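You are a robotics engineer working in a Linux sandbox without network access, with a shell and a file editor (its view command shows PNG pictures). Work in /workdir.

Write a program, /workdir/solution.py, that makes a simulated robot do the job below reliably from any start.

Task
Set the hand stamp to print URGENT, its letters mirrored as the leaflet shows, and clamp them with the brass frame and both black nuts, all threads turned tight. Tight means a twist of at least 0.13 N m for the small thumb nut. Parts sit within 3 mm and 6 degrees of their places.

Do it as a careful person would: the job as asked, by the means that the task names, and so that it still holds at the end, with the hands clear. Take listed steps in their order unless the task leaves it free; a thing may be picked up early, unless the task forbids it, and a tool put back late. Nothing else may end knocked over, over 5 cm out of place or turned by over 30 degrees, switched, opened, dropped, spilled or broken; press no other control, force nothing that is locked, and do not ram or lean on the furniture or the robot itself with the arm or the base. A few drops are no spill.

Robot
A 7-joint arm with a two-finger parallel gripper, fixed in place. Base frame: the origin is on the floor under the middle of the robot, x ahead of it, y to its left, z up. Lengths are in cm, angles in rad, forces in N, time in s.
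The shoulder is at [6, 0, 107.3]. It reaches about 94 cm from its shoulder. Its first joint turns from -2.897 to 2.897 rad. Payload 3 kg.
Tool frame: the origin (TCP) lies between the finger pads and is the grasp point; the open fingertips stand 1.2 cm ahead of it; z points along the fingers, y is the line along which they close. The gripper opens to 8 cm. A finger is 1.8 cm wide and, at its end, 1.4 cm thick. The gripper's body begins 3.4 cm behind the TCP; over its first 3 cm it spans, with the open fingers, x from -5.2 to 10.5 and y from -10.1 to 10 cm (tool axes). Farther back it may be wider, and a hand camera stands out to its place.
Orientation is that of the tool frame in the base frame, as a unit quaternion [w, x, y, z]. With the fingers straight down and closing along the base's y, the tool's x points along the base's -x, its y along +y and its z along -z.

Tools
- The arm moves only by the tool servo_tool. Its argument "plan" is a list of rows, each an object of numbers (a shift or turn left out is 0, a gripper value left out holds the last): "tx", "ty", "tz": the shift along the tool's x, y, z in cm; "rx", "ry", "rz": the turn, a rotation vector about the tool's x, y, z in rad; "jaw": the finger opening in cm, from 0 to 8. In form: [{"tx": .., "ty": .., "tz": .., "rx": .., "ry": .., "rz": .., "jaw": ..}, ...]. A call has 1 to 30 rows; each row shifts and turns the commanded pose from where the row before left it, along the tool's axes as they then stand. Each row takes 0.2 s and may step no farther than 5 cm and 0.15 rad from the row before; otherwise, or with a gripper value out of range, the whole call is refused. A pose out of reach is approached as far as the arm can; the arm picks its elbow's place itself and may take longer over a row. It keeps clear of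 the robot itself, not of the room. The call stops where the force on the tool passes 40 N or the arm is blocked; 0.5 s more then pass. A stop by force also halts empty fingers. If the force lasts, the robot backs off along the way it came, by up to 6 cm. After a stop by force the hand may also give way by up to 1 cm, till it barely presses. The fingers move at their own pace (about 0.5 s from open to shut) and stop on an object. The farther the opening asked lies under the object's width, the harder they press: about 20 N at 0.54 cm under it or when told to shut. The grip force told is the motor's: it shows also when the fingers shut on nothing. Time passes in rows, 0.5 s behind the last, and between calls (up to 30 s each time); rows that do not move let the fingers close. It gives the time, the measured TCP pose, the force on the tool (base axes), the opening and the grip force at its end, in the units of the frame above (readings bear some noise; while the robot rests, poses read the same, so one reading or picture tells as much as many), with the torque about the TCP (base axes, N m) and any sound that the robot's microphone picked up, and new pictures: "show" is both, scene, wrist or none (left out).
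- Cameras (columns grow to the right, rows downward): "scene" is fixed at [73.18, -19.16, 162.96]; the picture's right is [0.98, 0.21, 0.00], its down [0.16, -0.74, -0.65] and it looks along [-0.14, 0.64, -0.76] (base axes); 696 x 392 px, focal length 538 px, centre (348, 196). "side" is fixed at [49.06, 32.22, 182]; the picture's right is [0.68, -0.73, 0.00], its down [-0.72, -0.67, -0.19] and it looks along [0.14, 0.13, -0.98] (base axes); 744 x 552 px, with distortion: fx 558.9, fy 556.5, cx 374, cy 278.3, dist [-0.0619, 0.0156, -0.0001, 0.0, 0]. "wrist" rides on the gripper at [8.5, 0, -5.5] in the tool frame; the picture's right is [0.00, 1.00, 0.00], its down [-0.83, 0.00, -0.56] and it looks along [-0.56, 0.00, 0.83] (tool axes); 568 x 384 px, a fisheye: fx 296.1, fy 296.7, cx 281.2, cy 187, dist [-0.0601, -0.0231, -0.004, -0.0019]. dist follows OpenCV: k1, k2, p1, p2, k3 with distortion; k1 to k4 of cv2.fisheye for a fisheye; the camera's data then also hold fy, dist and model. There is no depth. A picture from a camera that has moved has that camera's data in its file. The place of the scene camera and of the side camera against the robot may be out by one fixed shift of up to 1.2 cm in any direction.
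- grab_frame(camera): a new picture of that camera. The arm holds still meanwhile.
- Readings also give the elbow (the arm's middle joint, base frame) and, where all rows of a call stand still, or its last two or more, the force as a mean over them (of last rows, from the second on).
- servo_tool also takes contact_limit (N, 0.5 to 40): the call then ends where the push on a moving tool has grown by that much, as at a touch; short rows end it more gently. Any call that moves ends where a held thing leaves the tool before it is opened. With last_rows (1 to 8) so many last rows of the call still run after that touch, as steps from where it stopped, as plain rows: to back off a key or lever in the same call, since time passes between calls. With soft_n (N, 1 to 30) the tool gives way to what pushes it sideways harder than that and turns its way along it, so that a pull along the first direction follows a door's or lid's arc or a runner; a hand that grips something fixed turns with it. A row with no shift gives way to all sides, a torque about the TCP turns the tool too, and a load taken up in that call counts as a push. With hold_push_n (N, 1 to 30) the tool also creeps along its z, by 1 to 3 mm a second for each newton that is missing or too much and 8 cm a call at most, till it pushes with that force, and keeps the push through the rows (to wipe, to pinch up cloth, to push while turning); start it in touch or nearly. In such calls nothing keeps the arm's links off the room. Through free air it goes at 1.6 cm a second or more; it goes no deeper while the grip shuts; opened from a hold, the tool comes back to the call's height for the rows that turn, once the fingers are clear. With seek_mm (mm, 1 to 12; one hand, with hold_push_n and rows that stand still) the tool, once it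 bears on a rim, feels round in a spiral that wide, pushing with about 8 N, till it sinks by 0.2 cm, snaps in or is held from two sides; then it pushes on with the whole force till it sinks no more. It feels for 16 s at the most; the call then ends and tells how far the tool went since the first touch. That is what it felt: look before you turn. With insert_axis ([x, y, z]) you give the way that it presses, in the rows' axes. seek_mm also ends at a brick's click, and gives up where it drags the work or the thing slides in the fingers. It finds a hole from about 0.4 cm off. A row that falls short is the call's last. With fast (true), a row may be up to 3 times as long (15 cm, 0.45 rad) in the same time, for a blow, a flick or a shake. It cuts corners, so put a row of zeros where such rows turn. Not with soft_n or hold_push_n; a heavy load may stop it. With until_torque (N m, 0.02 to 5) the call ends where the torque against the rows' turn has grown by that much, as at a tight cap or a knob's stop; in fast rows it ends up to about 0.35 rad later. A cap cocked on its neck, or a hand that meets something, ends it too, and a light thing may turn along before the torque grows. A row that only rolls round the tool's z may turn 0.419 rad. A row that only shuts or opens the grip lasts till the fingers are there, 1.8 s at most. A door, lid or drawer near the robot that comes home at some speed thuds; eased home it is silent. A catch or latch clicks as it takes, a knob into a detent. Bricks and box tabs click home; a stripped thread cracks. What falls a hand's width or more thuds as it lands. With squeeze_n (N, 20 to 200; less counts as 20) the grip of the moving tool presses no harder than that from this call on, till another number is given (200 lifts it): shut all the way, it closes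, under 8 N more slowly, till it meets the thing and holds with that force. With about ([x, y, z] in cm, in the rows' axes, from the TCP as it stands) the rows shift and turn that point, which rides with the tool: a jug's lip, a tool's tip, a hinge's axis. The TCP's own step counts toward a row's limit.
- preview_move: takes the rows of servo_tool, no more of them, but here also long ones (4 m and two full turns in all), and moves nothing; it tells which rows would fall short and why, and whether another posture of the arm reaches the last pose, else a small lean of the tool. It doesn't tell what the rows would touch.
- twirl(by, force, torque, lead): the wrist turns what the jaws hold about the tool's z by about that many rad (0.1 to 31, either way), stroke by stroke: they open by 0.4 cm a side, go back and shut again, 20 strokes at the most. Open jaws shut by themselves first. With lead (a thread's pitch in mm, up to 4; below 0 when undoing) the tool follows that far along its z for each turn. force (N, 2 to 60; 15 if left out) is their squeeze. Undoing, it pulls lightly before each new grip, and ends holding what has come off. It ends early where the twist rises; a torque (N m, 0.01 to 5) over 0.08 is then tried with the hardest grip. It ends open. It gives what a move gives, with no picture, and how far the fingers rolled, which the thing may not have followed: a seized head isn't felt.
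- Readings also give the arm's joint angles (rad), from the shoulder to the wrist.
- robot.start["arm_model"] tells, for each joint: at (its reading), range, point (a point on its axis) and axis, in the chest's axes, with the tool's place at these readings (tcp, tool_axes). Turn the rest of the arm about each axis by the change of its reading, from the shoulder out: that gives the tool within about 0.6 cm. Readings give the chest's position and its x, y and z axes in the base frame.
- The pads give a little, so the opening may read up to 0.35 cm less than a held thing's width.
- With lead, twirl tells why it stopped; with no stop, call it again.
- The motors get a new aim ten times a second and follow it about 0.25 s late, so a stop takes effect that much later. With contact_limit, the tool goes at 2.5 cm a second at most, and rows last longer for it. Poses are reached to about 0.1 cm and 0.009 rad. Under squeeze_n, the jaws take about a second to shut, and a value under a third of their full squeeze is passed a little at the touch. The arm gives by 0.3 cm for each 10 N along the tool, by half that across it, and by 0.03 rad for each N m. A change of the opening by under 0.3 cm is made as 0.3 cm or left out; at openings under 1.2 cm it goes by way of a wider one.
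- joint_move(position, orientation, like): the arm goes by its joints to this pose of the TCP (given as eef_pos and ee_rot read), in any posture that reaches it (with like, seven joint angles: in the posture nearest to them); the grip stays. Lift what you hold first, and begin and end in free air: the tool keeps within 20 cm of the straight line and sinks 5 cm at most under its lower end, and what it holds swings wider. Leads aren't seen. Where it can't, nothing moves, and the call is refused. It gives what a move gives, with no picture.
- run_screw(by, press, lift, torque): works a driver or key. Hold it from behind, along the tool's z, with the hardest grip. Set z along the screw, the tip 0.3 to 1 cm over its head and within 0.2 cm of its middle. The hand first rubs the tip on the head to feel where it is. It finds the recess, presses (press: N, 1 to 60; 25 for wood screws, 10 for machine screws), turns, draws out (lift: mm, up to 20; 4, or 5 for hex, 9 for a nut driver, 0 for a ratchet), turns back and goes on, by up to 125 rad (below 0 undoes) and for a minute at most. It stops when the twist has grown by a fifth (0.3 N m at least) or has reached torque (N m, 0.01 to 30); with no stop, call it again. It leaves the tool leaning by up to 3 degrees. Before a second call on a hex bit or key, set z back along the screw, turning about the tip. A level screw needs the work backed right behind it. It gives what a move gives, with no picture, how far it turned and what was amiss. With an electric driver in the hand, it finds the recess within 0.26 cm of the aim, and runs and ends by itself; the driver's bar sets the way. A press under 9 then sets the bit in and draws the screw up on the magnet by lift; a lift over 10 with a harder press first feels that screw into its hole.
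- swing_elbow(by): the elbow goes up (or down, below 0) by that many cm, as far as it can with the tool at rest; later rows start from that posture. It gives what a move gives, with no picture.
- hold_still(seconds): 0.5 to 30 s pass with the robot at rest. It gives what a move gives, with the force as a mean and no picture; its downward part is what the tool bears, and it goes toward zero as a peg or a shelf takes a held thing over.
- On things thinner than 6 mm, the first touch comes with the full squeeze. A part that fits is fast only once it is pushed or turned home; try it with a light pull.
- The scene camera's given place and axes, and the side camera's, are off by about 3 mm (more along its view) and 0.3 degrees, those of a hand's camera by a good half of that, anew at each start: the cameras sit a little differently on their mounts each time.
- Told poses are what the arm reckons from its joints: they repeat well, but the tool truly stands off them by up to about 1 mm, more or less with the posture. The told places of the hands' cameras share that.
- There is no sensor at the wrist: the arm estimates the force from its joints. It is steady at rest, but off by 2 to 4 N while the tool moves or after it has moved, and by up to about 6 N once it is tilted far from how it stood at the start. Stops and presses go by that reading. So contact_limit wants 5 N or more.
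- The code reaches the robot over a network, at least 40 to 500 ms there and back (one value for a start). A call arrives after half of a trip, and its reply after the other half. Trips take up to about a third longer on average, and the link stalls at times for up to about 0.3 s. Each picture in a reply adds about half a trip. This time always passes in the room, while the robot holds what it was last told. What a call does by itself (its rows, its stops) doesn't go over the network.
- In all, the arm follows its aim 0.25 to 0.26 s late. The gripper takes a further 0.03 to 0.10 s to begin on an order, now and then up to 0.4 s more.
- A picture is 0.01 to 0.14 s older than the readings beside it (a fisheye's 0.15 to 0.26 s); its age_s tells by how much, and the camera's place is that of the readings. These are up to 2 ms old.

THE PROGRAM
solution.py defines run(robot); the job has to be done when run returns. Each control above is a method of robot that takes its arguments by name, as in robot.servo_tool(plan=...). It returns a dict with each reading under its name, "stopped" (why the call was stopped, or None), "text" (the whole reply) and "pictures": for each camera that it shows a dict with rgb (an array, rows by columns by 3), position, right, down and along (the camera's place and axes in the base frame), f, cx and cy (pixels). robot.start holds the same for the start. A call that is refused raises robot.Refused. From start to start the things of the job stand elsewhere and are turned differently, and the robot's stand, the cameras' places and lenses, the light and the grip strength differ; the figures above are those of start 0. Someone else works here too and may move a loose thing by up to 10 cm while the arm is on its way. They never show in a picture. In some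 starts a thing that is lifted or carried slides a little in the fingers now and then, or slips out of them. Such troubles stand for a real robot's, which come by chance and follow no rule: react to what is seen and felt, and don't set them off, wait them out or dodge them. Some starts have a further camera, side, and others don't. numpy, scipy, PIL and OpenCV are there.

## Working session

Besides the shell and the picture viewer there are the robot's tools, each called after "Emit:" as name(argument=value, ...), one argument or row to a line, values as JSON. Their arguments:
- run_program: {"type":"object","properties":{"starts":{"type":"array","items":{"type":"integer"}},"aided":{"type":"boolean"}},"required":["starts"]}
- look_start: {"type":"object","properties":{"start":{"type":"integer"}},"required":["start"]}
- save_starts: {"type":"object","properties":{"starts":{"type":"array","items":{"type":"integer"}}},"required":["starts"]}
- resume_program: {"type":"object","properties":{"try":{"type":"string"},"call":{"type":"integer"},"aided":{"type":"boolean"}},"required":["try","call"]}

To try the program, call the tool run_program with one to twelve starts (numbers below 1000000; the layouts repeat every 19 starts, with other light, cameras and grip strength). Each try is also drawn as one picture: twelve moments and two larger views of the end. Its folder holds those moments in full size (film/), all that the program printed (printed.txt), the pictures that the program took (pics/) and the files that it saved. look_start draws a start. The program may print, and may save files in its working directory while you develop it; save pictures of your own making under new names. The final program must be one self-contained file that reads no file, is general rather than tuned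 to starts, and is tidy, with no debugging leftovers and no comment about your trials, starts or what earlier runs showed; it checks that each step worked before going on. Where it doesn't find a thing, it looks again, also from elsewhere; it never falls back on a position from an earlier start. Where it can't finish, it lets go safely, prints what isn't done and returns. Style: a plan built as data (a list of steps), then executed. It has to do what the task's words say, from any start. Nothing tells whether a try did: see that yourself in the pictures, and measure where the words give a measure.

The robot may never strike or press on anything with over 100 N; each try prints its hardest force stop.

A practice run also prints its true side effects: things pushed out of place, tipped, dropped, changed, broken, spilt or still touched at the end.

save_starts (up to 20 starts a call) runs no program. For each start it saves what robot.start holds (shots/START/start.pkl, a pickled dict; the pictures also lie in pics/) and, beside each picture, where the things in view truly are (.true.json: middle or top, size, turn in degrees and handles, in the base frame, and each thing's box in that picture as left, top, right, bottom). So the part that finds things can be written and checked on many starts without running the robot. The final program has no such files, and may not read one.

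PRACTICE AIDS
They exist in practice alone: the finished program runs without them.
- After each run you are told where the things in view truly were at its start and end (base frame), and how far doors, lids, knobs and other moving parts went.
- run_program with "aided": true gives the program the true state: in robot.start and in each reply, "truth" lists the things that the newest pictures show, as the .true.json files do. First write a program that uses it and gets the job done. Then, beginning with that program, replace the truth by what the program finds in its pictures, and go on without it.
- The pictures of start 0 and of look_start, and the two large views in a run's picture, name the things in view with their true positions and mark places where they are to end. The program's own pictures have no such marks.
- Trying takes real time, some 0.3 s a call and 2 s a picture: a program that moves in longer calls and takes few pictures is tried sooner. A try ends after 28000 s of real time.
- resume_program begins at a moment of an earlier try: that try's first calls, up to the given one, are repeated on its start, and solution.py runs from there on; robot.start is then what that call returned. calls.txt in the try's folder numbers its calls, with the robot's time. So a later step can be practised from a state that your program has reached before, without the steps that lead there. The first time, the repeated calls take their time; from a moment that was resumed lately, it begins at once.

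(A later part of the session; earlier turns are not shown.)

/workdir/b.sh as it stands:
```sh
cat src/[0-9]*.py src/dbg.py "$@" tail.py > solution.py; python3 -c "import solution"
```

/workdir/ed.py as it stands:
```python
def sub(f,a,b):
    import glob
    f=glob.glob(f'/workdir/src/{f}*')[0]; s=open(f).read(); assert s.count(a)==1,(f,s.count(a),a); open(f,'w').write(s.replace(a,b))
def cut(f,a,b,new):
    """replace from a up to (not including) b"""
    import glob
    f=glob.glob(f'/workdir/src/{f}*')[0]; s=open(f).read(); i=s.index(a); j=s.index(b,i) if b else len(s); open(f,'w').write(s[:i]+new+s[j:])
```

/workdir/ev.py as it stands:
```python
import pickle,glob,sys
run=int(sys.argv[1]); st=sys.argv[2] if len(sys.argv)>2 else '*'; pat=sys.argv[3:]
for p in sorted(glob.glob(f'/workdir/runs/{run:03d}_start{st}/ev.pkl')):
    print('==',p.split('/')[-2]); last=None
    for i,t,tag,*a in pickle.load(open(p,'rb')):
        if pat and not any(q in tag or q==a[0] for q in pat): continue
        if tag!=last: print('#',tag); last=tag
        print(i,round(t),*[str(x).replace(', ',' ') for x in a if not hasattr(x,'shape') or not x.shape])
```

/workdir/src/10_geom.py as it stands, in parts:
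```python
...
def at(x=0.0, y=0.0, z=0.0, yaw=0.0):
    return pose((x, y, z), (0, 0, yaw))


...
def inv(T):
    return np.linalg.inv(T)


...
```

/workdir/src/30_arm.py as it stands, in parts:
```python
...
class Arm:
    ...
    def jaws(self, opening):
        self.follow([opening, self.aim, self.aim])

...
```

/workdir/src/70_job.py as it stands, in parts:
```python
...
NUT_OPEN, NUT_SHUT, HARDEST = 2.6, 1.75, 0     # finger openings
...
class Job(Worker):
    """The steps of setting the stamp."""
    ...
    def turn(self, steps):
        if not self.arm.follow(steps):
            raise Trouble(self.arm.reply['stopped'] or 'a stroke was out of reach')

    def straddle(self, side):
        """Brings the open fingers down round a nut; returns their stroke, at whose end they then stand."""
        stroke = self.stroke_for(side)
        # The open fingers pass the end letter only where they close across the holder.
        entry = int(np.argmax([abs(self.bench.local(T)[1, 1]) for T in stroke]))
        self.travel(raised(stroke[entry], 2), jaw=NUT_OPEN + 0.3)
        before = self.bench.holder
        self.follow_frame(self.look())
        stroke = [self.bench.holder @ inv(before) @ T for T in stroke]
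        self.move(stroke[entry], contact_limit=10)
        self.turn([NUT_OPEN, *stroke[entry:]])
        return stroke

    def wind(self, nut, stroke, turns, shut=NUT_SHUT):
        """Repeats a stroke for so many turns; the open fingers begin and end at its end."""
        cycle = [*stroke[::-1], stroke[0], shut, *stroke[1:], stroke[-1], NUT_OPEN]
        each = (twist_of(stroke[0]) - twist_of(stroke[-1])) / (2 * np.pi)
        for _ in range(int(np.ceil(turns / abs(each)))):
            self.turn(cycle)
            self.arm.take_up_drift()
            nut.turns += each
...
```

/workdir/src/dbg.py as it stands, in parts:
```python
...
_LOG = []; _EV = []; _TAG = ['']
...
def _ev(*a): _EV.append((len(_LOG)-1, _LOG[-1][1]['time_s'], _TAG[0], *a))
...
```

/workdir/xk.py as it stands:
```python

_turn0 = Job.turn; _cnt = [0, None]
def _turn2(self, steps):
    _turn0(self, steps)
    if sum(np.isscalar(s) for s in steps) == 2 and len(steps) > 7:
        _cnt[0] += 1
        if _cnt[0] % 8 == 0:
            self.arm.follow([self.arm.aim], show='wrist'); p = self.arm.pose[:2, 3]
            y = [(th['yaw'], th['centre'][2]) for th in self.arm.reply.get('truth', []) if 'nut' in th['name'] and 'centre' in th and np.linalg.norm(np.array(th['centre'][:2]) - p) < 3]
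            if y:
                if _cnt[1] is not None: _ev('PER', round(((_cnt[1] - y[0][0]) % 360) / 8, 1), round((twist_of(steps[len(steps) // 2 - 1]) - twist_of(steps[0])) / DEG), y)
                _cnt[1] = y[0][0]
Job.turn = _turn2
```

```bash
cd /workdir && cat dev.py | head -60; cat /tmp/n1.py; python3 ev.py 59 105 | grep "PER\|twist\|UNDO\|follow_frame" | cut -c1-200 | head -70
```

```text
import pickle,glob,sys
exec(''.join(open(f).read() for f in sorted(glob.glob('/workdir/src/[0-9]*.py'))))
np.set_printoptions(precision=3,suppress=True,linewidth=170,sign=' ',floatmode='fixed')
def load(run): return pickle.load(open(glob.glob(f'/workdir/runs/{run:03d}_*/log.pkl')[0],'rb'))
def start(s): return pickle.load(open(f'/workdir/shots/{s}/start.pkl','rb'))
def tool(r): return pose(r['eef_pos'], Rotation.from_quat(np.roll(r['ee_rot'], -1)).as_rotvec())
def view(r,mount=MOUNT):
    T=tool(r); return View(r['pictures']['wrist'],T@mount,[b.moved(T) for b in fingers(r['finger_gap'])+HAND[:1]])
def save(n,im): cv2.imwrite(f'/workdir/v/{n}.png',np.clip(im[...,::-1] if im.ndim==3 else im,0,255).astype(np.uint8))
def ortho(v,T,hx,hy,st):
    uv=v.project(grid(T,hx,hy,st))[::-1].astype(np.float32); return cv2.remap(v.rgb,uv[...,0],uv[...,1],cv2.INTER_CUBIC)
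def six(T): return np.r_[T[:3,3],turn_of(T)/DEG]
def tile(ims,cols):
    ims=list(ims)
    while len(ims)%cols: ims.append(ims[0]*0)
    return np.vstack([np.hstack(ims[i:i+cols]) for i in range(0,len(ims),cols)])
def logs(run): return {int(p.split('start')[1].split('/')[0]):pickle.load(open(p,'rb')) for p in sorted(glob.glob(f'/workdir/runs/{run:03d}_*/log.pkl'))}
def truth(L):
    o={}
    for t,r in L:
        for th in r.get('truth',[]):
            if 'yaw' in th and 'centre' in th: o[th['name']+(str(round(th['centre'][0]))if 'nut' in th['name'] else '')]=at(*th['centre'],th['yaw']*DEG)
    return o
from dev import *
import sys
run,s,a,b=map(int,sys.argv[1:5])
L=logs(run)[s]
for i in range(a,min(b,len(L))):
    t,r=L[i]; T=tool(r); v=split(T)
    tr=''
    if r.get('pictures'):
        tr=[(th['name'][:5],th['centre'],th['yaw'],th.get('tilt')) for th in r.get('truth',[]) if 'centre' in th and ('nut' in th['name'] and th['centre'][2]>80 or 'holder' in th['name'] or 'brass' in th['name'])]
    print(i,round(r['time_s']),np.round(v[:3],2),round(v[3]/DEG),r['finger_gap'],r['grasp_force'],r['ft_force'],r['ft_torque'],'STOP' if r.get('stopped') else '',tr, r['joint angles'] if len(sys.argv)>5 else '')
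2 412 follow_frame [0.01 -0.02 0.0 0.0 0.0 -0.37] 0.79
22 480 PER 26.1 27 [(80.0 83.5)]
31 513 PER 25.4 27 [(-123.0 83.4)]
40 546 PER 25.8 27 [(31.0 83.4)]
49 579 PER 26.1 27 [(-178.0 83.3)]
58 613 PER 26.4 27 [(-29.0 83.3)]
67 646 PER 26.0 27 [(123.0 83.3)]
70 650 follow_frame [-0.03 -0.02 0.0 0.0 0.0 -0.32] 0.71
81 686 PER 24.4 27 [(-72.0 83.2)]
90 718 PER 25.4 27 [(85.0 83.2)]
99 752 PER 25.1 27 [(-116.0 83.1)]
112 778 twist None [2.02 2.02 2.02 2.02 2.02 2.02 2.02] 41.0
123 797 twist None [2.03 2.02 2.02 2.02 2.02 2.02 2.02] 41.3
126 806 PER 18.2 27 [(98.0 83.1)]
135 817 twist 0.26 [2.07 2.07 2.05 2.04 2.02 2.0 2.02] 41.4
147 848 UNDO -0.14 [2.04 2.05 2.05 2.08] 21.6
160 870 twist 0.26 [2.07 2.07 2.07 2.05 2.03 2.02 2.0 2.0] 41.2
162 875 PER 0.5 27 [(94.0 83.1)]
173 891 twist 0.28 [2.07 2.07 2.07 2.05 2.04 2.02 2.02 2.02] 40.9
185 912 twist 0.2 [2.07 2.07 2.07 2.07 2.05 2.02 2.02 2.02] 41.5
195 930 follow_frame [-0.07 0.08 0.0 0.0 0.0 0.37] 0.92
261 1017 follow_frame [0.03 0.05 0.0 0.0 0.0 -0.04] 0.69
269 1037 PER 17.5 17 [(-46.0 83.6)]
278 1064 PER 14.1 17 [(-159.0 83.5)]
287 1091 PER 12.5 17 [(101.0 83.5)]
296 1118 PER 13.5 17 [(-7.0 83.5)]
305 1144 PER 12.9 17 [(-110.0 83.5)]
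314 1171 PER 13.9 17 [(139.0 83.4)]
323 1199 PER 12.0 17 [(43.0 83.4)]
332 1226 PER 14.5 17 [(-73.0 83.4)]
341 1252 PER 13.0 17 [(-177.0 83.4)]
350 1278 PER 13.5 17 [(75.0 83.3)]
359 1305 PER 12.1 17 [(-22.0 83.3)]
366 1321 follow_frame [0.01 0.03 0.0 0.0 0.0 0.15] 0.74
373 1340 PER 10.9 18 [(-109.0 83.3)]
382 1369 PER 11.4 18 [(160.0 83.3)]
391 1398 PER 12.1 18 [(63.0 83.3)]
400 1428 PER 13.8 18 [(-47.0 83.2)]
409 1459 PER 6.6 18 [(-100.0 83.2)]
422 1490 twist None [2.05 2.05 2.05 2.05 2.05] 41.1
425 1498 PER 11.6 18 [(167.0 83.2)]
433 1509 twist None [2.02 2.02 2.02 2.02 2.02] 40.7
443 1528 twist None [2.05 2.05 2.05 2.05 2.05] 41.3
453 1548 twist None [2.08 2.07 2.07 2.07 2.07] 40.9
455 1552 PER 8.0 18 [(103.0 83.2)]
464 1568 twist None [2.02 2.02 2.02 2.02 2.02] 40.9
474 1587 twist None [2.08 2.08 2.08 2.08 2.08] 40.9
478 1598 PER 16.0 18 [(-25.0 83.2)]
485 1606 twist None [2.02 2.02 2.02 2.02 2.02] 41.0
495 1625 twist None [2.02 2.02 2.02 2.02 2.02] 41.3
505 1644 twist None [2.07 2.08 2.08 2.07 2.07] 40.8
508 1652 PER 17.5 18 [(-165.0 83.1)]
516 1665 twist None [2.04 2.04 2.04 2.03 2.04] 41.6
526 1684 twist None [2.05 2.05 2.05 2.05 2.05] 40.8
536 1703 twist None [2.04 2.04 2.04 2.04 2.04] 40.7
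538 1708 PER 19.1 18 [(42.0 83.1)]
547 1723 twist None [2.04 2.04 2.04 2.04 2.04] 41.1
557 1744 twist None [2.03 2.03 2.02 2.02 2.02] 40.8
561 1755 PER 5.6 18 [(-3.0 83.1)]
569 1765 twist 0.37 [2.05 2.05 2.04 2.03 2.02 2.02] 41.0
583 1802 UNDO -0.21 [2.05 2.05 2.05 2.08] 20.9
586 1808 PER 0.2 18 [(-5.0 83.1)]
596 1826 twist 0.17 [2.05 2.05 2.04 2.02 2.02 2.02] 41.2
607 1846 twist 0.25 [2.07 2.05 2.03 2.03 2.02 2.02] 40.8
611 1858 PER 0.2 18 [(-7.0 83.1)]
619 1867 twist 0.22 [2.05 2.05 2.04 2.04 2.02 2.02] 40.9
```

```bash
cd /workdir && python3 -c "import sys; sys.argv=['x',59,105,259,266]; exec(open('/tmp/n1.py').read())" | cut -c1-260;  python3 -c "import sys; sys.argv=['x',59,105,412,426]; exec(open('/tmp/n1.py').read())" | cut -c1-260; python3 -c "import sys; sys.argv=['x',59,105,101,114]; exec(open('/tmp/n1.py').read())" | cut -c1-260
```

```text
259 1013 [ 85.160  40.950  86.850] 210 2.91 0.0 [-0.7, 0.3, 1.1] [0.08, 0.14, 0.24]  [('brass', [79.9, 46.8, 82.4], -45.0, 0), ('small', [74.2, 52.4, 83.1], 92.0, 0), ('small', [85.5, 41.0, 83.6], 30.0, 0), ('stamp', [79.9, 46.7, 79.5], -45.0, 0)] 
260 1016 [ 85.050  41.240  86.370] 174 2.91 0.0 [-1.2, 0.7, 1.9] [0.15, 0.31, 0.26]   
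261 1017 [ 85.060  41.250  86.410] 174 2.91 0.1 [-1.4, 1.0, 2.2] [0.09, 0.33, 0.22]  [('brass', [79.9, 46.8, 82.4], -45.0, 0), ('small', [74.2, 52.4, 83.1], 92.0, 0), ('small', [85.5, 41.0, 83.6], 30.0, 0), ('stamp', [79.9, 46.7, 79.5], -45.0, 0)] 
262 1018 [ 85.150  41.330  84.460] 174 2.91 0.1 [0.3, 1.1, 2.7] [0.08, 0.42, 0.2]   
263 1020 [ 85.150  41.320  84.460] 174 2.61 0.0 [0.3, 1.1, 2.6] [0.07, 0.44, 0.2]   
264 1023 [ 85.150  41.370  84.450] 174 2.63 0.1 [-1.6, -0.6, 1.6] [0.11, 0.06, 0.39]   
265 1026 [ 85.160  41.280  84.470] 174 2.57 0.1 [-2.0, 1.0, 1.2] [0.17, 0.21, 0.15]   
412 1470 [ 85.180  41.340  84.380] 174 2.61 0.3 [-2.2, -1.9, 3.2] [0.13, 0.39, 0.56]   
413 1473 [ 85.210  41.340  84.430] 174 2.57 0.2 [-0.7, -0.8, 2.6] [0.21, 0.4, 0.34]   
414 1477 [ 85.230  41.340  84.410] 174 2.65 0.1 [-1.1, -0.5, 3.4] [0.19, 0.54, 0.32]   
415 1480 [ 85.280  41.320  84.390] 174 2.61 0.0 [-1.4, 0.0, 1.5] [0.07, 0.21, 0.34]   
416 1483 [ 85.390  41.060  84.490] 189 2.05 40.7 [-1.7, -5.6, 1.6] [0.17, 0.01, 0.3]   
417 1484 [ 85.390  41.070  84.490] 186 2.05 41.2 [-2.6, -6.7, 2.0] [0.21, -0.01, 0.41]   
418 1485 [ 85.380  41.070  84.480] 183 2.05 40.6 [2.1, -4.8, 2.2] [0.17, 0.1, 0.37]   
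419 1486 [ 85.370  41.080  84.480] 179 2.05 41.0 [2.1, -6.4, 4.3] [0.15, 0.18, 0.4]   
420 1487 [ 85.370  41.090  84.480] 177 2.05 41.1 [1.1, -5.5, 3.6] [0.09, 0.33, 0.51]   
421 1488 [ 85.380  41.100  84.480] 174 2.05 40.8 [1.0, -5.8, 3.5] [0.13, 0.2, 0.46]   
422 1490 [ 85.380  41.100  84.470] 174 2.65 0.0 [-0.6, -1.0, 1.5] [0.15, 0.25, 0.48]   
423 1493 [ 85.260  41.340  84.400] 174 2.57 0.5 [-1.3, -2.7, 2.9] [0.29, 0.4, 0.31]   
424 1497 [ 85.240  41.330  84.370] 174 2.57 1.3 [-1.5, -3.3, 1.0] [0.35, 0.35, 0.41]   
425 1498 [ 85.240  41.320  84.380] 174 2.57 0.5 [-1.5, -2.1, 1.9] [0.33, 0.32, 0.4]  [('brass', [79.9, 46.9, 82.4], -45.0, 0), ('small', [74.2, 52.4, 83.1], 93.0, 0), ('small', [85.6, 41.1, 83.2], 167.0, 0), ('stamp', [79.9, 46.7, 79.5], -45.0, 0)] 
101 760 [ 74.050  52.600  84.460] 164 2.55 0.1 [-1.8, 0.0, 2.7] [0.2, 0.43, 0.3]   
102 764 [ 74.060  52.560  84.460] 164 2.57 0.1 [-1.1, 0.4, 2.3] [0.1, 0.26, 0.3]   
103 768 [ 74.050  52.570  84.450] 164 2.6 0.0 [-0.8, 0.2, 2.4] [0.19, 0.22, 0.25]   
104 771 [ 74.090  52.400  84.480] 188 2.02 41.3 [1.2, -2.8, 3.8] [0.1, 0.25, 0.26]   
105 772 [ 74.080  52.390  84.470] 185 2.02 41.1 [2.0, -2.4, 2.6] [0.1, 0.19, 0.25]   
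106 772 [ 74.080  52.400  84.470] 181 2.02 40.6 [0.7, -2.0, 3.4] [0.25, 0.11, 0.31]   
107 773 [ 74.080  52.410  84.470] 178 2.02 41.3 [1.5, -3.0, 3.4] [0.21, 0.24, 0.24]   
108 774 [ 74.090  52.420  84.470] 175 2.02 41.3 [-1.3, -5.0, 5.4] [0.16, 0.28, 0.25]   
109 775 [ 74.090  52.430  84.470] 171 2.02 41.0 [0.9, -4.4, 4.0] [0.11, 0.3, 0.34]   
110 776 [ 74.090  52.440  84.470] 168 2.02 41.0 [0.9, -4.6, 4.2] [0.21, 0.25, 0.36]   
111 777 [ 74.090  52.450  84.470] 165 2.02 41.0 [1.4, -4.2, 3.2] [0.14, 0.26, 0.56]   
112 778 [ 74.060  52.550  84.460] 165 2.61 0.0 [-0.9, -0.8, 2.0] [0.14, 0.17, 0.41]   
113 782 [ 74.010  52.550  84.410] 164 2.59 0.0 [-0.5, -0.9, 1.8] [0.29, 0.33, 0.34]   
```

```bash
cd /workdir && rm -rf src_bak5 && cp -r src src_bak5 && cat > /tmp/x.py <<'EOF'
from ed import *
sub('70','''        self.turn([NUT_OPEN, *stroke[entry:]])
        return stroke
''','''        self.turn([NUT_OPEN, *stroke[entry:]])
        return self.centred(stroke)

    def centred(self, stroke):
        """Shuts the fingers on the nut for a moment and shifts their stroke to where that draws the hand."""
        self.arm.jaws(NUT_SHUT)
        drawn = np.clip((inv(stroke[-1]) @ self.arm.pose)[1, 3], -0.3, 0.3) * stroke[-1][:3, 1]
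        self.arm.jaws(NUT_OPEN)
        return [at(*drawn) @ T for T in stroke]
''')
EOF
python3 -c "exec(open('/tmp/x.py').read())" && cat >> src/dbg.py <<'EOF'

_ce = Job.centred
def _c(self, stroke):
    r = _ce(self, stroke); _ev('CENTRED', round(float((inv(stroke[-1]) @ r[-1])[1, 3]), 3), len(stroke), _LOG[-2][1]['finger_gap']); return r
Job.centred = _c
EOF
sh b.sh res.py xk.py; head -c 300 res.py
```

```text
import zlib, base64
_k = [s[0] for s in PLAN].index('run the left nut down')
PLAN = [('restore', restore, _pk.loads(zlib.decompress(base64.b64decode(b'eJztnQV8E1nXxhtrsWVxd5Zd3IpbylNKgULxxRa3sngpDot78SLLYsWhLVIDaqkXKhQp7lbcFtnFv/SeSTJJJmnSpsh+7/3tlpOZycz5P8+de+9IZmZK1+T/WWSVVqZ7VHSXjRw9fpSbh3uhUeNH
```

Emit:
resume_program(
  try="056_start105",
  call=247,
  aided=true,
)

```text
start 105: the program ran to its end; ended at 1404 s after 378 calls; force stops 0; side effects: none; picture: runs/060_start105/film.png
truly, at the start (base frame, cm): letter u block middle [64.3, 51.6, 75.2], turned 1.0 degrees; letter r block middle [66.3, 30.4, 75.2], turned 49.0 degrees; letter g block middle [71.3, 41.7, 75.2], turned -172.0 degrees; letter e block middle [59.0, 39.8, 75.2], turned -99.0 degrees; letter n block middle [62.5, 35.6, 75.2], turned 172.0 degrees; letter t block middle [55.6, 34.5, 75.2], turned 115.0 degrees; brass frame middle [78.6, 25.0, 75.6], turned -72.0 degrees; small thumb nut middle [68.1, 36.6, 74.5], turned 134.0 degrees; small thumb nut middle [69.7, 17.6, 74.5], turned 29.0 degrees; letter f block middle [55.0, 41.9, 75.2], turned -39.0 degrees; red tape gun middle [47.7, 66.7, 76.9], turned 55.0 degrees; letter c block middle [64.4, 43.1, 75.2], turned -49.0 degrees
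truly, at the end (base frame, cm): letter u block middle [83.1, 43.6, 82.6], turned -45.0 degrees; letter r block middle [81.8, 44.8, 82.6], turned -45.0 degrees; letter g block middle [80.6, 46.1, 82.6], turned -45.0 degrees; letter e block middle [79.4, 47.3, 82.6], turned -45.0 degrees; letter n block middle [78.1, 48.6, 82.6], turned -45.0 degrees; letter t block middle [76.9, 49.8, 82.6], turned -45.0 degrees; brass frame middle [80.0, 46.6, 82.4], turned -45.0 degrees; small thumb nut middle [74.3, 52.3, 83.1], turned 81.0 degrees; small thumb nut middle [85.6, 41.0, 83.1], turned -10.0 degrees; stamp holder middle [80.0, 46.7, 79.5], turned -45.0 degrees; letter c block middle [64.4, 43.1, 75.2], turned -49.0 degrees; letter f block middle [55.0, 41.9, 75.2], turned -39.0 degrees; stamp leaflet middle [92.3, 63.7, 87.3], turned -56.0 degrees; frame rest middle [78.6, 25.0, 74.7], turned -72.0 degrees; red tape gun middle [47.7, 66.7, 76.9], turned 55.0 degrees; sender label middle [102.9, 24.0, 80.5], turned 45.0 degrees
The nut stands still in the hardest grip and bears 0.51 N m.
The nut stands still in the hardest grip and bears 0.20 N m.
The stamp is set to URGENT and clamped.
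t 1403.5 calls 372 cpu 4
```

```bash
cd /workdir && python3 chk.py 60; python3 ev.py 60 105 | grep "PER\|twist\|UNDO\|CENTR" | cut -c1-140
```

```text
== 105 (L10) t=1404 grip=41.6
    right lean 55 past 39.0 z 83.1;    left lean 45 past 49.0 z 83.1;
     [('t', None), ('t', 0.37), ('U', -0.23), ('t', 0.44), ('t', 0.54), ('t', 0.56), ('t', None), ('t', 0.46), ('U', -0.2), ('t', 0.17), ('t', 0.25), ('t', 0.19)]
    refit shares None 0.7
6 417 CENTRED 0.092 5 2.05
24 483 PER 25.1 27 [(78.0 83.5)]
33 515 PER 26.1 27 [(-131.0 83.4)]
42 548 PER 26.0 27 [(21.0 83.4)]
51 581 PER 25.9 27 [(174.0 83.3)]
60 613 PER 26.4 27 [(-37.0 83.3)]
69 647 PER 25.5 27 [(119.0 83.3)]
77 660 CENTRED 0.046 5 2.04
85 688 PER 27.1 27 [(-98.0 83.2)]
94 721 PER 27.1 27 [(45.0 83.2)]
103 754 PER 27.1 27 [(-172.0 83.1)]
117 784 twist None [2.02 2.02 2.02 2.02 2.02 2.02 2.02] 41.3
129 804 twist 0.37 [2.07 2.07 2.07 2.05 2.02 2.02 2.02 2.02] 40.7
131 809 PER 11.6 27 [(95.0 83.1)]
142 836 UNDO -0.23 [2.05 2.05 2.05 2.08] 21.5
151 855 twist 0.44 [2.02 2.02 2.04 2.05] 40.9
154 864 PER 1.6 27 [(82.0 83.1)]
160 873 twist 0.54 [2.02 2.02 2.04 2.05] 41.5
168 890 twist 0.56 [2.02 2.02 2.03 2.05] 41.3
192 928 CENTRED -0.029 4 2.05
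199 950 PER 24.8 24 [(-116.0 83.5)]
208 980 PER 24.2 24 [(50.0 83.5)]
217 1010 PER 24.0 24 [(-142.0 83.5)]
226 1039 PER 23.9 24 [(27.0 83.4)]
235 1069 PER 24.1 24 [(-166.0 83.4)]
244 1100 PER 24.2 24 [(0.0 83.3)]
253 1130 PER 24.1 24 [(167.0 83.3)]
262 1159 PER 23.5 24 [(-21.0 83.2)]
270 1172 CENTRED -0.082 4 2.04
278 1198 PER 24.2 24 [(145.0 83.2)]
287 1227 PER 24.0 24 [(-47.0 83.2)]
296 1256 PER 23.9 24 [(122.0 83.1)]
305 1287 PER 14.8 24 [(4.0 83.1)]
313 1299 twist None [2.03 2.02 2.02 2.02 2.02] 40.8
323 1316 twist 0.46 [2.07 2.05 2.04 2.02 2.02 2.02] 40.6
329 1334 PER 1.4 24 [(-7.0 83.1)]
335 1344 UNDO -0.2 [2.04 2.05 2.08] 21.7
346 1363 twist 0.17 [2.07 2.07 2.05 2.03 2.02 2.0] 41.2
356 1380 twist 0.25 [2.07 2.07 2.07 2.03 2.02 2.02] 40.7
366 1397 twist 0.19 [2.07 2.07 2.07 2.05 2.02 2.02] 41.4
```

```bash
cd /workdir && sh b.sh
```

```text
(no output)
```

Emit:
run_program(
  starts=[114,124,131,118,127,133,116,121],
  aided=true,
)

```text
start 114: the program ran to its end; ended at 1234 s after 502 calls; force stops 0; side effects: none; picture: runs/061_start114/film.png
truly, at the start (base frame, cm): letter u block middle [65.1, 45.1, 75.2], turned 155.0 degrees; letter r block middle [45.9, 49.6, 75.2], turned 140.0 degrees; letter g block middle [55.5, 48.9, 75.2], turned 40.0 degrees; letter e block middle [63.8, 28.1, 75.2], turned 162.0 degrees; letter n block middle [59.7, 36.6, 75.2], turned 71.0 degrees; letter t block middle [67.2, 35.5, 75.2], turned -169.0 degrees; brass frame middle [79.7, 33.0, 75.6], turned -50.0 degrees; small thumb nut middle [72.3, 43.6, 74.5], turned 110.0 degrees; small thumb nut middle [68.0, 26.3, 74.5], turned 72.0 degrees
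truly, at the end (base frame, cm): letter u block middle [79.4, 47.1, 82.6], turned -45.0 degrees; letter r block middle [78.2, 48.3, 82.6], turned -45.0 degrees; letter g block middle [76.9, 49.6, 82.6], turned -45.0 degrees; letter e block middle [75.7, 50.8, 82.6], turned -45.0 degrees; letter n block middle [74.5, 52.0, 82.6], turned 135.0 degrees; letter t block middle [73.3, 53.3, 82.6], turned -45.0 degrees; brass frame middle [76.4, 50.1, 82.4], turned -45.0 degrees; small thumb nut middle [70.8, 55.9, 83.1], turned 78.0 degrees; small thumb nut middle [82.0, 44.5, 83.1], turned 39.0 degrees; stamp holder middle [76.4, 50.2, 79.5], turned -45.0 degrees; letter c block middle [60.9, 46.6, 75.2], turned -49.0 degrees; letter f block middle [51.5, 45.4, 75.2], turned -39.0 degrees; frame rest middle [79.7, 33.0, 74.7], turned -50.0 degrees; stamp leaflet middle [90.9, 71.1, 87.3], turned -53.0 degrees; red tape gun middle [44.2, 70.2, 76.9], turned 55.0 degrees; sender label middle [99.3, 27.5, 80.5], turned 45.0 degrees
truly, parts that move: white carton right bottom flap turns from 90 (shut) to 0 (open) degrees: -0 at the start, -0 to -0 on the way, -0 at the end; white carton right wall turns from 90 (shut) to 0 (open) degrees: 2 at the start, 2 to 2 on the way, 2 at the end
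The nut stands still in the hardest grip and bears 0.28 N m.
The nut stands still in the hardest grip and bears 0.31 N m.
The stamp is set to URGENT and clamped.
t 1233.8 calls 473 cpu 13

start 124: the program ran to its end; ended at 1451 s after 582 calls; force stops 0; side effects: none; picture: runs/061_start124/film.png
truly, at the start (base frame, cm): letter u block middle [64.3, 51.6, 75.2], turned 1.0 degrees; letter r block middle [66.3, 30.4, 75.2], turned 49.0 degrees; letter g block middle [71.3, 41.7, 75.2], turned -172.0 degrees; letter e block middle [59.0, 39.8, 75.2], turned -99.0 degrees; letter n block middle [62.5, 35.6, 75.2], turned 172.0 degrees; letter t block middle [55.6, 34.5, 75.2], turned 115.0 degrees; brass frame middle [78.6, 25.0, 75.6], turned -72.0 degrees; small thumb nut middle [68.1, 36.6, 74.5], turned 134.0 degrees; small thumb nut middle [69.7, 17.6, 74.5], turned 29.0 degrees
truly, at the end (base frame, cm): letter u block middle [83.0, 43.6, 82.6], turned -45.0 degrees; letter r block middle [81.8, 44.9, 82.6], turned -45.0 degrees; letter g block middle [80.5, 46.1, 82.6], turned -45.0 degrees; letter e block middle [79.3, 47.3, 82.6], turned -45.0 degrees; letter n block middle [78.0, 48.6, 82.6], turned -45.0 degrees; letter t block middle [76.8, 49.9, 82.6], turned -45.0 degrees; brass frame middle [80.0, 46.6, 82.4], turned -45.0 degrees; small thumb nut middle [74.3, 52.3, 83.1], turned 100.0 degrees; small thumb nut middle [85.6, 41.0, 83.1], turned -5.0 degrees; stamp holder middle [80.0, 46.7, 79.5], turned -45.0 degrees; letter c block middle [64.4, 43.1, 75.2], turned -49.0 degrees; letter f block middle [55.0, 41.9, 75.2], turned -39.0 degrees; stamp leaflet middle [92.3, 63.7, 87.3], turned -56.0 degrees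; frame rest middle [78.6, 25.0, 74.7], turned -72.0 degrees; red tape gun middle [47.7, 66.7, 76.9], turned 55.0 degrees; sender label middle [102.9, 24.0, 80.5], turned 45.0 degrees
truly, parts that move: white carton right bottom flap turns from 90 (shut) to 0 (open) degrees: -0 at the start, -0 to -0 on the way, -0 at the end
set the letter N: stopped in row 28: the held thing left the tool; the commanded pose is now the measured one
The nut stands still in the hardest grip and bears 0.30 N m.
The nut stands still in the hardest grip and bears 0.34 N m.
The stamp is set to URGENT and clamped.
t 1450.5 calls 548 cpu 12

start 131: the program ran to its end; ended at 1613 s after 596 calls; force stops 0; side effects: none; picture: runs/061_start131/film.png
truly, at the start (base frame, cm): letter u block middle [53.2, 57.1, 75.2], turned -2.0 degrees; letter r block middle [57.1, 54.3, 75.2], turned -46.0 degrees; letter g block middle [59.9, 34.5, 75.2], turned 89.0 degrees; letter e block middle [75.6, 36.6, 75.2], turned 51.0 degrees; letter n block middle [67.3, 25.3, 75.2], turned -36.0 degrees; letter t block middle [53.9, 38.4, 75.2], turned -32.0 degrees; brass frame middle [73.0, 28.5, 75.6], turned -41.0 degrees; small thumb nut middle [66.4, 45.4, 74.5], turned 90.0 degrees; small thumb nut middle [72.1, 19.9, 74.5], turned -157.0 degrees; letter f block middle [51.5, 45.4, 75.2], turned -39.0 degrees; letter c block middle [60.9, 46.6, 75.2], turned -49.0 degrees
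truly, at the end (base frame, cm): letter u block middle [79.4, 47.2, 82.6], turned -45.0 degrees; letter r block middle [78.1, 48.4, 82.6], turned -45.0 degrees; letter g block middle [76.8, 49.7, 82.6], turned -45.0 degrees; letter e block middle [75.6, 50.9, 82.6], turned -45.0 degrees; letter n block middle [74.4, 52.2, 82.6], turned 135.0 degrees; letter t block middle [73.2, 53.5, 82.6], turned -45.0 degrees; brass frame middle [76.4, 50.2, 82.4], turned -45.0 degrees; small thumb nut middle [70.7, 55.9, 83.1], turned 55.0 degrees; small thumb nut middle [82.0, 44.5, 83.1], turned -166.0 degrees; stamp holder middle [76.3, 50.2, 79.5], turned -45.0 degrees; letter c block middle [60.9, 46.6, 75.2], turned -49.0 degrees; stamp leaflet middle [88.7, 59.9, 87.3], turned -50.0 degrees; letter f block middle [51.5, 45.4, 75.2], turned -39.0 degrees; frame rest middle [73.0, 28.5, 74.7], turned -41.0 degrees; red tape gun middle [44.2, 70.2, 76.9], turned 55.0 degrees; sender label middle [99.3, 27.5, 80.5], turned 45.0 degrees
truly, parts that move: white carton right wall turns from 90 (shut) to 0 (open) degrees: 2 at the start, 2 to 2 on the way, 2 at the end
The nut stands still in the hardest grip and bears 0.21 N m.
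tighten the right nut: the nut jammed without clamping
The nut stands still in the hardest grip and bears 0.29 N m.
The stamp is set to URGENT and clamped.
t 1612.7 calls 563 cpu 13

start 118: the program ran to its end; ended at 1052 s after 458 calls; force stops 0; side effects: none; picture: runs/061_start118/film.png
truly, at the start (base frame, cm): letter u block middle [44.3, 59.7, 75.2], turned 130.0 degrees; letter r block middle [56.8, 49.9, 75.2], turned -55.0 degrees; letter g block middle [37.0, 60.2, 75.2], turned 153.0 degrees; letter e block middle [48.9, 42.1, 75.2], turned -60.0 degrees; letter n block middle [45.4, 34.8, 75.2], turned 31.0 degrees; letter t block middle [44.8, 44.9, 75.2], turned -155.0 degrees; brass frame middle [61.7, 37.8, 75.6], turned -62.0 degrees; small thumb nut middle [59.2, 26.0, 74.5], turned 142.0 degrees; small thumb nut middle [66.3, 24.5, 74.5], turned -70.0 degrees
truly, at the end (base frame, cm): letter u block middle [68.9, 50.5, 82.6], turned -45.0 degrees; letter r block middle [67.6, 51.8, 82.6], turned -45.0 degrees; letter g block middle [66.4, 53.1, 82.6], turned -45.0 degrees; letter e block middle [65.2, 54.3, 82.6], turned -45.0 degrees; letter n block middle [64.0, 55.5, 82.6], turned 135.0 degrees; letter t block middle [62.7, 56.8, 82.6], turned -45.0 degrees; brass frame middle [65.8, 53.6, 82.4], turned -46.0 degrees; small thumb nut middle [60.2, 59.4, 83.1], turned 102.0 degrees; small thumb nut middle [71.4, 48.0, 83.1], turned -69.0 degrees; stamp holder middle [65.8, 53.7, 79.5], turned -45.0 degrees; letter c block middle [50.3, 50.1, 75.2], turned -49.0 degrees; frame rest middle [61.7, 37.8, 74.7], turned -62.0 degrees; letter f block middle [40.9, 48.9, 75.2], turned -39.0 degrees; stamp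 leaflet middle [74.8, 74.3, 87.3], turned -46.0 degrees; red tape gun middle [33.6, 73.7, 76.9], turned 55.0 degrees; sender label middle [88.7, 31.0, 80.5], turned 45.0 degrees
truly, parts that move: white carton right wall turns from 90 (shut) to 0 (open) degrees: 2 at the start, 2 to 2 on the way, 2 at the end; white carton right bottom flap turns from 90 (shut) to 0 (open) degrees: -0 at the start, -0 to -0 on the way, -0 at the end
The nut stands still in the hardest grip and bears 0.36 N m.
The nut stands still in the hardest grip and bears 0.33 N m.
The stamp is set to URGENT and clamped.
t 1051.8 calls 429 cpu 12

start 127: the program ran to its end; ended at 1057 s after 514 calls; force stops 0; side effects: none; picture: runs/061_start127/film.png
truly, at the start (base frame, cm): letter u block middle [58.5, 42.0, 75.2], turned 32.0 degrees; letter r block middle [82.2, 25.0, 75.2], turned 113.0 degrees; letter g block middle [64.8, 33.2, 75.2], turned 82.0 degrees; letter e block middle [53.3, 46.6, 75.2], turned 83.0 degrees; letter n block middle [48.0, 29.0, 75.2], turned -25.0 degrees; letter t block middle [60.1, 49.0, 75.2], turned -2.0 degrees; brass frame middle [73.2, 21.6, 75.6], turned -45.0 degrees; small thumb nut middle [57.3, 21.2, 74.5], turned 52.0 degrees; small thumb nut middle [72.1, 11.3, 74.5], turned -80.0 degrees; letter f block middle [47.9, 34.8, 75.2], turned -39.0 degrees; letter c block middle [57.3, 36.0, 75.2], turned -49.0 degrees; frame rest middle [73.2, 21.6, 74.7], turned -45.0 degrees
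truly, at the end (base frame, cm): letter u block middle [76.0, 36.5, 82.6], turned -45.0 degrees; letter r block middle [74.8, 37.8, 82.6], turned -45.0 degrees; letter g block middle [73.5, 39.0, 82.6], turned -45.0 degrees; letter e block middle [72.3, 40.3, 82.6], turned -45.0 degrees; letter n block middle [71.1, 41.5, 82.6], turned 135.0 degrees; letter t block middle [69.8, 42.8, 82.6], turned -45.0 degrees; brass frame middle [73.0, 39.6, 82.4], turned -45.0 degrees; small thumb nut middle [67.3, 45.3, 83.1], turned 5.0 degrees; small thumb nut middle [78.6, 33.9, 83.1], turned -80.0 degrees; stamp holder middle [72.9, 39.6, 79.5], turned -45.0 degrees; letter c block middle [57.3, 36.0, 75.2], turned -49.0 degrees; stamp leaflet middle [85.5, 48.7, 87.3], turned -47.0 degrees; letter f block middle [47.9, 34.8, 75.2], turned -39.0 degrees; frame rest middle [73.2, 21.6, 74.7], turned -45.0 degrees; red tape gun middle [40.7, 59.6, 76.9], turned 55.0 degrees; sender label middle [95.8, 16.9, 80.5], turned 45.0 degrees
truly, parts that move: white carton right top flap turns from 90 (shut) to 0 (open) degrees: -0 at the start, -0 to -0 on the way, -0 at the end; white carton right bottom flap turns from 90 (shut) to 0 (open) degrees: -0 at the start, -0 to -0 on the way, -0 at the end; white carton right wall turns from 90 (shut) to 0 (open) degrees: 2 at the start, 2 to 2 on the way, 2 at the end
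set the letter N: stopped in row 16: the held thing left the tool; the commanded pose is now the measured one
The nut stands still in the hardest grip and bears 0.38 N m.
The nut stands still in the hardest grip and bears 0.36 N m.
The stamp is set to URGENT and clamped.
t 1056.5 calls 467 cpu 21

start 133: the program ran to its end; ended at 2285 s after 860 calls; force stops 0; side effects: none; picture: runs/061_start133/film.png
truly, at the start (base frame, cm): letter u block middle [65.1, 45.1, 75.2], turned 155.0 degrees; letter r block middle [45.9, 49.6, 75.2], turned 140.0 degrees; letter g block middle [55.5, 48.9, 75.2], turned 40.0 degrees; letter e block middle [63.8, 28.1, 75.2], turned 162.0 degrees; letter n block middle [59.7, 36.6, 75.2], turned 71.0 degrees; letter t block middle [67.2, 35.5, 75.2], turned -169.0 degrees; brass frame middle [79.7, 33.0, 75.6], turned -50.0 degrees; small thumb nut middle [72.3, 43.6, 74.5], turned 110.0 degrees; small thumb nut middle [68.0, 26.3, 74.5], turned 72.0 degrees; letter f block middle [51.5, 45.4, 75.2], turned -39.0 degrees; letter c block middle [60.9, 46.6, 75.2], turned -49.0 degrees
truly, at the end (base frame, cm): letter u block middle [79.5, 47.1, 82.6], turned -45.0 degrees; letter r block middle [78.2, 48.3, 82.6], turned -45.0 degrees; letter g block middle [77.0, 49.6, 82.6], turned -45.0 degrees; letter e block middle [75.8, 50.8, 82.6], turned -45.0 degrees; letter n block middle [74.6, 52.1, 82.6], turned 135.0 degrees; letter t block middle [73.3, 53.4, 82.6], turned -46.0 degrees; brass frame middle [76.3, 50.3, 82.4], turned -46.0 degrees; small thumb nut middle [70.7, 55.9, 83.1], turned 82.0 degrees; small thumb nut middle [82.0, 44.5, 83.1], turned 41.0 degrees; stamp holder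 middle [76.4, 50.2, 79.5], turned -45.0 degrees; letter c block middle [60.9, 46.6, 75.2], turned -49.0 degrees; letter f block middle [51.5, 45.4, 75.2], turned -39.0 degrees; frame rest middle [79.7, 33.0, 74.7], turned -50.0 degrees; stamp leaflet middle [90.9, 71.1, 87.3], turned -53.0 degrees; red tape gun middle [44.2, 70.2, 76.9], turned 55.0 degrees; sender label middle [99.3, 27.5, 80.5], turned 45.0 degrees
truly, parts that move: white carton right bottom flap turns from 90 (shut) to 0 (open) degrees: -0 at the start, -0 to -0 on the way, -0 at the end; white carton right wall turns from 90 (shut) to 0 (open) degrees: 2 at the start, 2 to 2 on the way, 2 at the end
tighten the left nut: the nut jammed without clamping
tighten the left nut: the nut jammed without clamping
tighten the left nut: the nut jammed without clamping
The nut stands still in the hardest grip and bears 0.06 N m.
The nut stands still in the hardest grip and bears 0.21 N m.
The nut stands still in the hardest grip and bears 0.17 N m.
The stamp is set to URGENT and clamped.
t 2284.6 calls 827 cpu 15

start 116: the program ran to its end; ended at 774 s after 411 calls; force stops 0; side effects: none; picture: runs/061_start116/film.png
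truly, at the start (base frame, cm): letter u block middle [9.8, 49.6, 75.2], turned -52.0 degrees; letter r block middle [23.7, 36.6, 75.2], turned -73.0 degrees; letter g block middle [36.5, 50.0, 75.2], turned 35.0 degrees; letter e block middle [20.7, 46.1, 75.2], turned -178.0 degrees; letter n block middle [18.5, 61.9, 75.2], turned -126.0 degrees; letter t block middle [35.8, 34.1, 75.2], turned -145.0 degrees; brass frame middle [38.6, 41.3, 75.6], turned 7.0 degrees; small thumb nut middle [25.4, 52.5, 74.5], turned 33.0 degrees; small thumb nut middle [51.9, 55.9, 74.5], turned 137.0 degrees; stamp holder middle [33.5, 59.5, 79.5], turned 0.0 degrees; letter c block middle [25.1, 46.0, 75.2], turned -4.0 degrees; letter f block middle [19.3, 38.5, 75.2], turned 6.0 degrees; frame rest middle [38.6, 41.3, 74.7], turned 7.0 degrees
truly, at the end (base frame, cm): letter u block middle [38.0, 59.4, 82.6], turned 0.0 degrees; letter r block middle [36.3, 59.4, 82.6], turned 0.0 degrees; letter g block middle [34.5, 59.4, 82.6], turned 0.0 degrees; letter e block middle [32.8, 59.5, 82.6], turned 0.0 degrees; letter n block middle [31.0, 59.5, 82.6], turned 179.0 degrees; letter t block middle [29.2, 59.5, 82.6], turned -1.0 degrees; brass frame middle [33.6, 59.5, 82.4], turned -1.0 degrees; small thumb nut middle [25.6, 59.5, 83.1], turned 3.0 degrees; small thumb nut middle [41.6, 59.4, 83.1], turned 75.0 degrees; stamp holder middle [33.6, 59.5, 79.5], turned 0.0 degrees; stamp leaflet middle [32.8, 80.8, 87.3], turned -8.0 degrees; letter c block middle [25.1, 46.0, 75.2], turned -4.0 degrees; frame rest middle [38.6, 41.3, 74.7], turned 7.0 degrees; letter f block middle [19.3, 38.5, 75.2], turned 6.0 degrees; red tape gun middle [-3.4, 50.9, 76.9], turned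 100.0 degrees; sender label middle [65.8, 59.7, 80.5], turned 90.0 degrees
truly, parts that move: white carton right wall turns from 90 (shut) to 0 (open) degrees: 2 at the start, 2 to 2 on the way, 2 at the end; white carton right top flap turns from 90 (shut) to 0 (open) degrees: -0 at the start, -0 to -0 on the way, -0 at the end
The nut stands still in the hardest grip and bears 0.47 N m.
The nut stands still in the hardest grip and bears 0.45 N m.
The stamp is set to URGENT and clamped.
t 774.2 calls 379 cpu 15

start 121: the program ran to its end; ended at 797 s after 398 calls; force stops 0; side effects: none; picture: runs/061_start121/film.png
truly, at the start (base frame, cm): letter u block middle [38.3, 65.0, 75.2], turned 174.0 degrees; letter r block middle [43.3, 28.4, 75.2], turned 103.0 degrees; letter g block middle [34.4, 43.2, 75.2], turned -109.0 degrees; letter e block middle [50.6, 18.9, 75.2], turned -112.0 degrees; letter n block middle [48.4, 47.7, 75.2], turned -81.0 degrees; letter t block middle [34.7, 33.1, 75.2], turned 111.0 degrees; brass frame middle [54.4, 35.4, 75.6], turned -23.0 degrees; small thumb nut middle [26.9, 55.7, 74.5], turned 163.0 degrees; small thumb nut middle [53.9, 24.2, 74.5], turned 8.0 degrees; letter f block middle [30.3, 45.4, 75.2], turned -39.0 degrees; red tape gun middle [23.0, 70.2, 76.9], turned 55.0 degrees; letter c block middle [39.7, 46.6, 75.2], turned -49.0 degrees; white carton right bottom flap middle [0.0, 79.2, 74.4], turned to -0.0 degrees (shut 90.0, open 0.0)
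truly, at the end (base frame, cm): letter u block middle [58.2, 47.0, 82.6], turned -45.0 degrees; letter r block middle [57.0, 48.3, 82.6], turned -45.0 degrees; letter g block middle [55.8, 49.6, 82.6], turned -45.0 degrees; letter e block middle [54.5, 50.8, 82.6], turned -45.0 degrees; letter n block middle [53.3, 52.0, 82.6], turned -45.0 degrees; letter t block middle [52.1, 53.3, 82.6], turned -45.0 degrees; brass frame middle [55.1, 50.2, 82.4], turned 134.0 degrees; small thumb nut middle [49.5, 55.9, 83.1], turned 87.0 degrees; small thumb nut middle [60.8, 44.5, 83.1], turned -41.0 degrees; stamp holder middle [55.2, 50.2, 79.5], turned -45.0 degrees; stamp leaflet middle [66.9, 65.4, 87.3], turned -35.0 degrees; frame rest middle [54.4, 35.4, 74.7], turned -23.0 degrees; letter c block middle [39.7, 46.6, 75.2], turned -49.0 degrees; letter f block middle [30.3, 45.4, 75.2], turned -39.0 degrees; sender label middle [78.1, 27.5, 80.5], turned 45.0 degrees; green seal middle [81.8, 23.1, 80.6], turned -45.0 degrees
truly, parts that move: white carton right bottom flap turns from 90 (shut) to 0 (open) degrees: -0 at the start, -0 to -0 on the way, -0 at the end; white carton right top flap turns from 90 (shut) to 0 (open) degrees: -0 at the start, -0 to -0 on the way, -0 at the end; white carton right wall turns from 90 (shut) to 0 (open) degrees: 2 at the start, 2 to 2 on the way, 2 at the end
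The nut stands still in the hardest grip and bears 0.21 N m.
The nut stands still in the hardest grip and bears 0.22 N m.
The stamp is set to URGENT and clamped.
t 797.0 calls 368 cpu 14
```

```bash
cd /workdir; python3 chk.py 61; for s in 131 133 114 124; do echo $s; python3 ev.py 61 $s | grep "CENTR" | cut -c1-100; done
```

```text
== 114 (L0) t=1234 grip=25.7
    12 set the letter U shift U
    right lean 55 past 32.0 z 83.1;    left lean 45 past 32.0 z 83.1;
     [('t', -0.03), ('U', -0.3), ('t', 0.32), ('t', 0.23), ('t', 0.28), ('t', 0.41), ('U', -0.18), ('t', 0.4), ('t', 0.43), ('t', 0.11)]
    refit shares 0.95 0.52
== 116 (L2) t=774 grip=44.6
    46 set the letter G shift G
    93 set the letter N shift N
    right lean 0 past 46.0 z 83.1;    left lean 0 past 45.0 z 83.1;
     [('t', 0.39), ('U', -0.2), ('t', 0.42), ('t', 0.36), ('t', 0.62), ('t', 0.38), ('U', -0.2), ('t', 0.26), ('t', 0.4), ('t', 0.68)]
    refit shares 0.86 0.69
== 118 (L4) t=1052 grip=36.7
    151 set on the left nut stop stopped in row 10: the force on the tool changed by as much as was ask
    right lean 45 past 43.0 z 83.1;    left lean 45 past 39.0 z 83.1;
     [('t', 0.39), ('U', -0.13), ('t', 0.4), ('t', 0.34), ('t', 0.35), ('t', 0.36), ('U', -0.29), ('t', 0.35), ('t', 0.2), ('t', 0.43)]
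    refit shares 0.99 0.48
== 121 (L7) t=797 grip=25.8
    84 set the letter N shift N
    right lean 0 past 29.0 z 83.1;    left lean 0 past 31.0 z 83.1;
     [('t', 0.27), ('U', -0.18), ('t', 0.21), ('t', 0.26), ('t', 0.17), ('t', 0.2), ('U', -0.22), ('t', 0.3), ('t', 0.17), ('t', 0.19)]
    refit shares 0.88 0.66
== 124 (L10) t=1450 grip=30.7
    12 set the letter U shift U
    63 set the letter G shift G
    119 set the letter N stop stopped in row 28: the held thing left the tool; the commanded pose is
    119 set the letter N TROUBLE stopped in row 28: the held thing left the tool; the commanded pose is
    JUMP letter g block 91 92 [ 80.400  46.400  83.200] [ 80.300  46.300  82.600] 2.3
    JUMP letter e block 103 104 [ 78.800  47.700  83.600] [ 79.300  47.200  83.700] 2.3
    JUMP letter e block 109 110 [ 79.200  47.300  83.600] [ 79.200  47.400  82.600] 2.3
    right lean 55 past 35.0 z 83.1;    left lean 45 past 36.0 z 83.1;
     [('t', 0.21), ('U', -0.14), ('t', 0.32), ('t', None), ('t', 0.27), ('t', 0.32), ('t', None), ('t', 0.53), ('U', -0.15), ('t', 0.31), ('t', 0.22), ('t', 0.48)]
    refit shares 0.96 0.69
== 127 (L13) t=1056 grip=39.0
    29 set the letter R shift R
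    38 set the letter R stop stopped in row 7: the force on the tool changed by as much as was aske
    59 set the letter G shift G
    114 set the letter N stop stopped in row 16: the held thing left the tool; the commanded pose is
    114 set the letter N TROUBLE stopped in row 16: the held thing left the tool; the commanded pose is
    138 set the letter N shift N on its back
    JUMP letter r block 34 35 [ 82.500  25.100  76.600] [ 60.800  27.600  77.900] 2.2
    right lean 45 past 47.0 z 83.1;    left lean 0 past 47.0 z 83.1;
     [('t', 0.45), ('U', -0.15), ('t', 0.38), ('t', 0.26), ('t', 0.5), ('t', 0.45), ('U', -0.21), ('t', 0.39), ('t', 0.27), ('t', 0.43)]
    refit shares 0.81 0.4
== 131 (L17) t=1613 grip=38.7
    12 set the letter U shift U
    77 set the letter E shift E
    485 tighten the right nut TROUBLE the nut jammed without clamping
    right lean 55 past 39.0 z 83.1;    left lean 45 past 36.0 z 83.1;
     [('t', 0.34), ('U', -0.1), ('t', 0.19), ('t', 0.25), ('t', 0.19), ('t', 0.15), ('U', None), ('t', 0.28), ('U', -0.31), ('t', 0.39), ('t', 0.19), ('t', 0.3)]
    refit shares 0.99 0.59
== 133 (L0) t=2285 grip=25.9
    12 set the letter U shift U
    313 tighten the left nut TROUBLE the nut jammed without clamping
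    391 tighten the left nut TROUBLE the nut jammed without clamping
    468 tighten the left nut TROUBLE the nut jammed without clamping
    right lean 55 past 29.0 z 83.1;    left lean 45 past 25.0 z 83.1;
     [('t', 0.12), ('U', None), ('t', 0.19), ('U', None), ('t', 0.21), ('U', None), ('t', -0.12), ('U', -0.18), ('t', 0.03), ('t', 0.14), ('t', 0.21), ('t', -0.16), ('t', -0.19), ('t', 0.01), ('t', 0.07), ('t', 0.1), ('t', 0.14), ('U', -0.2), ('t', 0.27), ('t', 0.24), ('t', 0.12), ('t', 0.09), ('t', None), ('t', 0.2), ('t', 0.21)]
    refit shares 0.99 0.55
131
185 402 CENTRED -0.023 5 2.04
246 648 CENTRED 0.071 5 2.08
358 937 CENTRED -0.049 5 2.04
414 1160 CENTRED -0.02 5 2.08
492 1417 CENTRED -0.018 5 2.08
133
172 348 CENTRED 0.049 5 2.14
236 601 CENTRED -0.019 5 2.05
320 873 CENTRED 0.018 5 2.05
398 1126 CENTRED -0.079 5 2.08
475 1375 CENTRED 0.028 5 2.08
649 1748 CENTRED -0.018 5 2.11
707 1982 CENTRED 0.003 5 2.08
787 2201 CENTRED 0.08 5 2.08
114
161 311 CENTRED 0.071 5 2.12
225 555 CENTRED -0.019 5 2.05
335 816 CENTRED -0.054 5 2.12
391 1028 CENTRED -0.043 5 2.05
124
197 412 CENTRED -0.005 5 2.08
259 657 CENTRED 0.037 5 2.05
376 937 CENTRED 0.006 4 2.05
449 1200 CENTRED 0.043 4 2.05
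```

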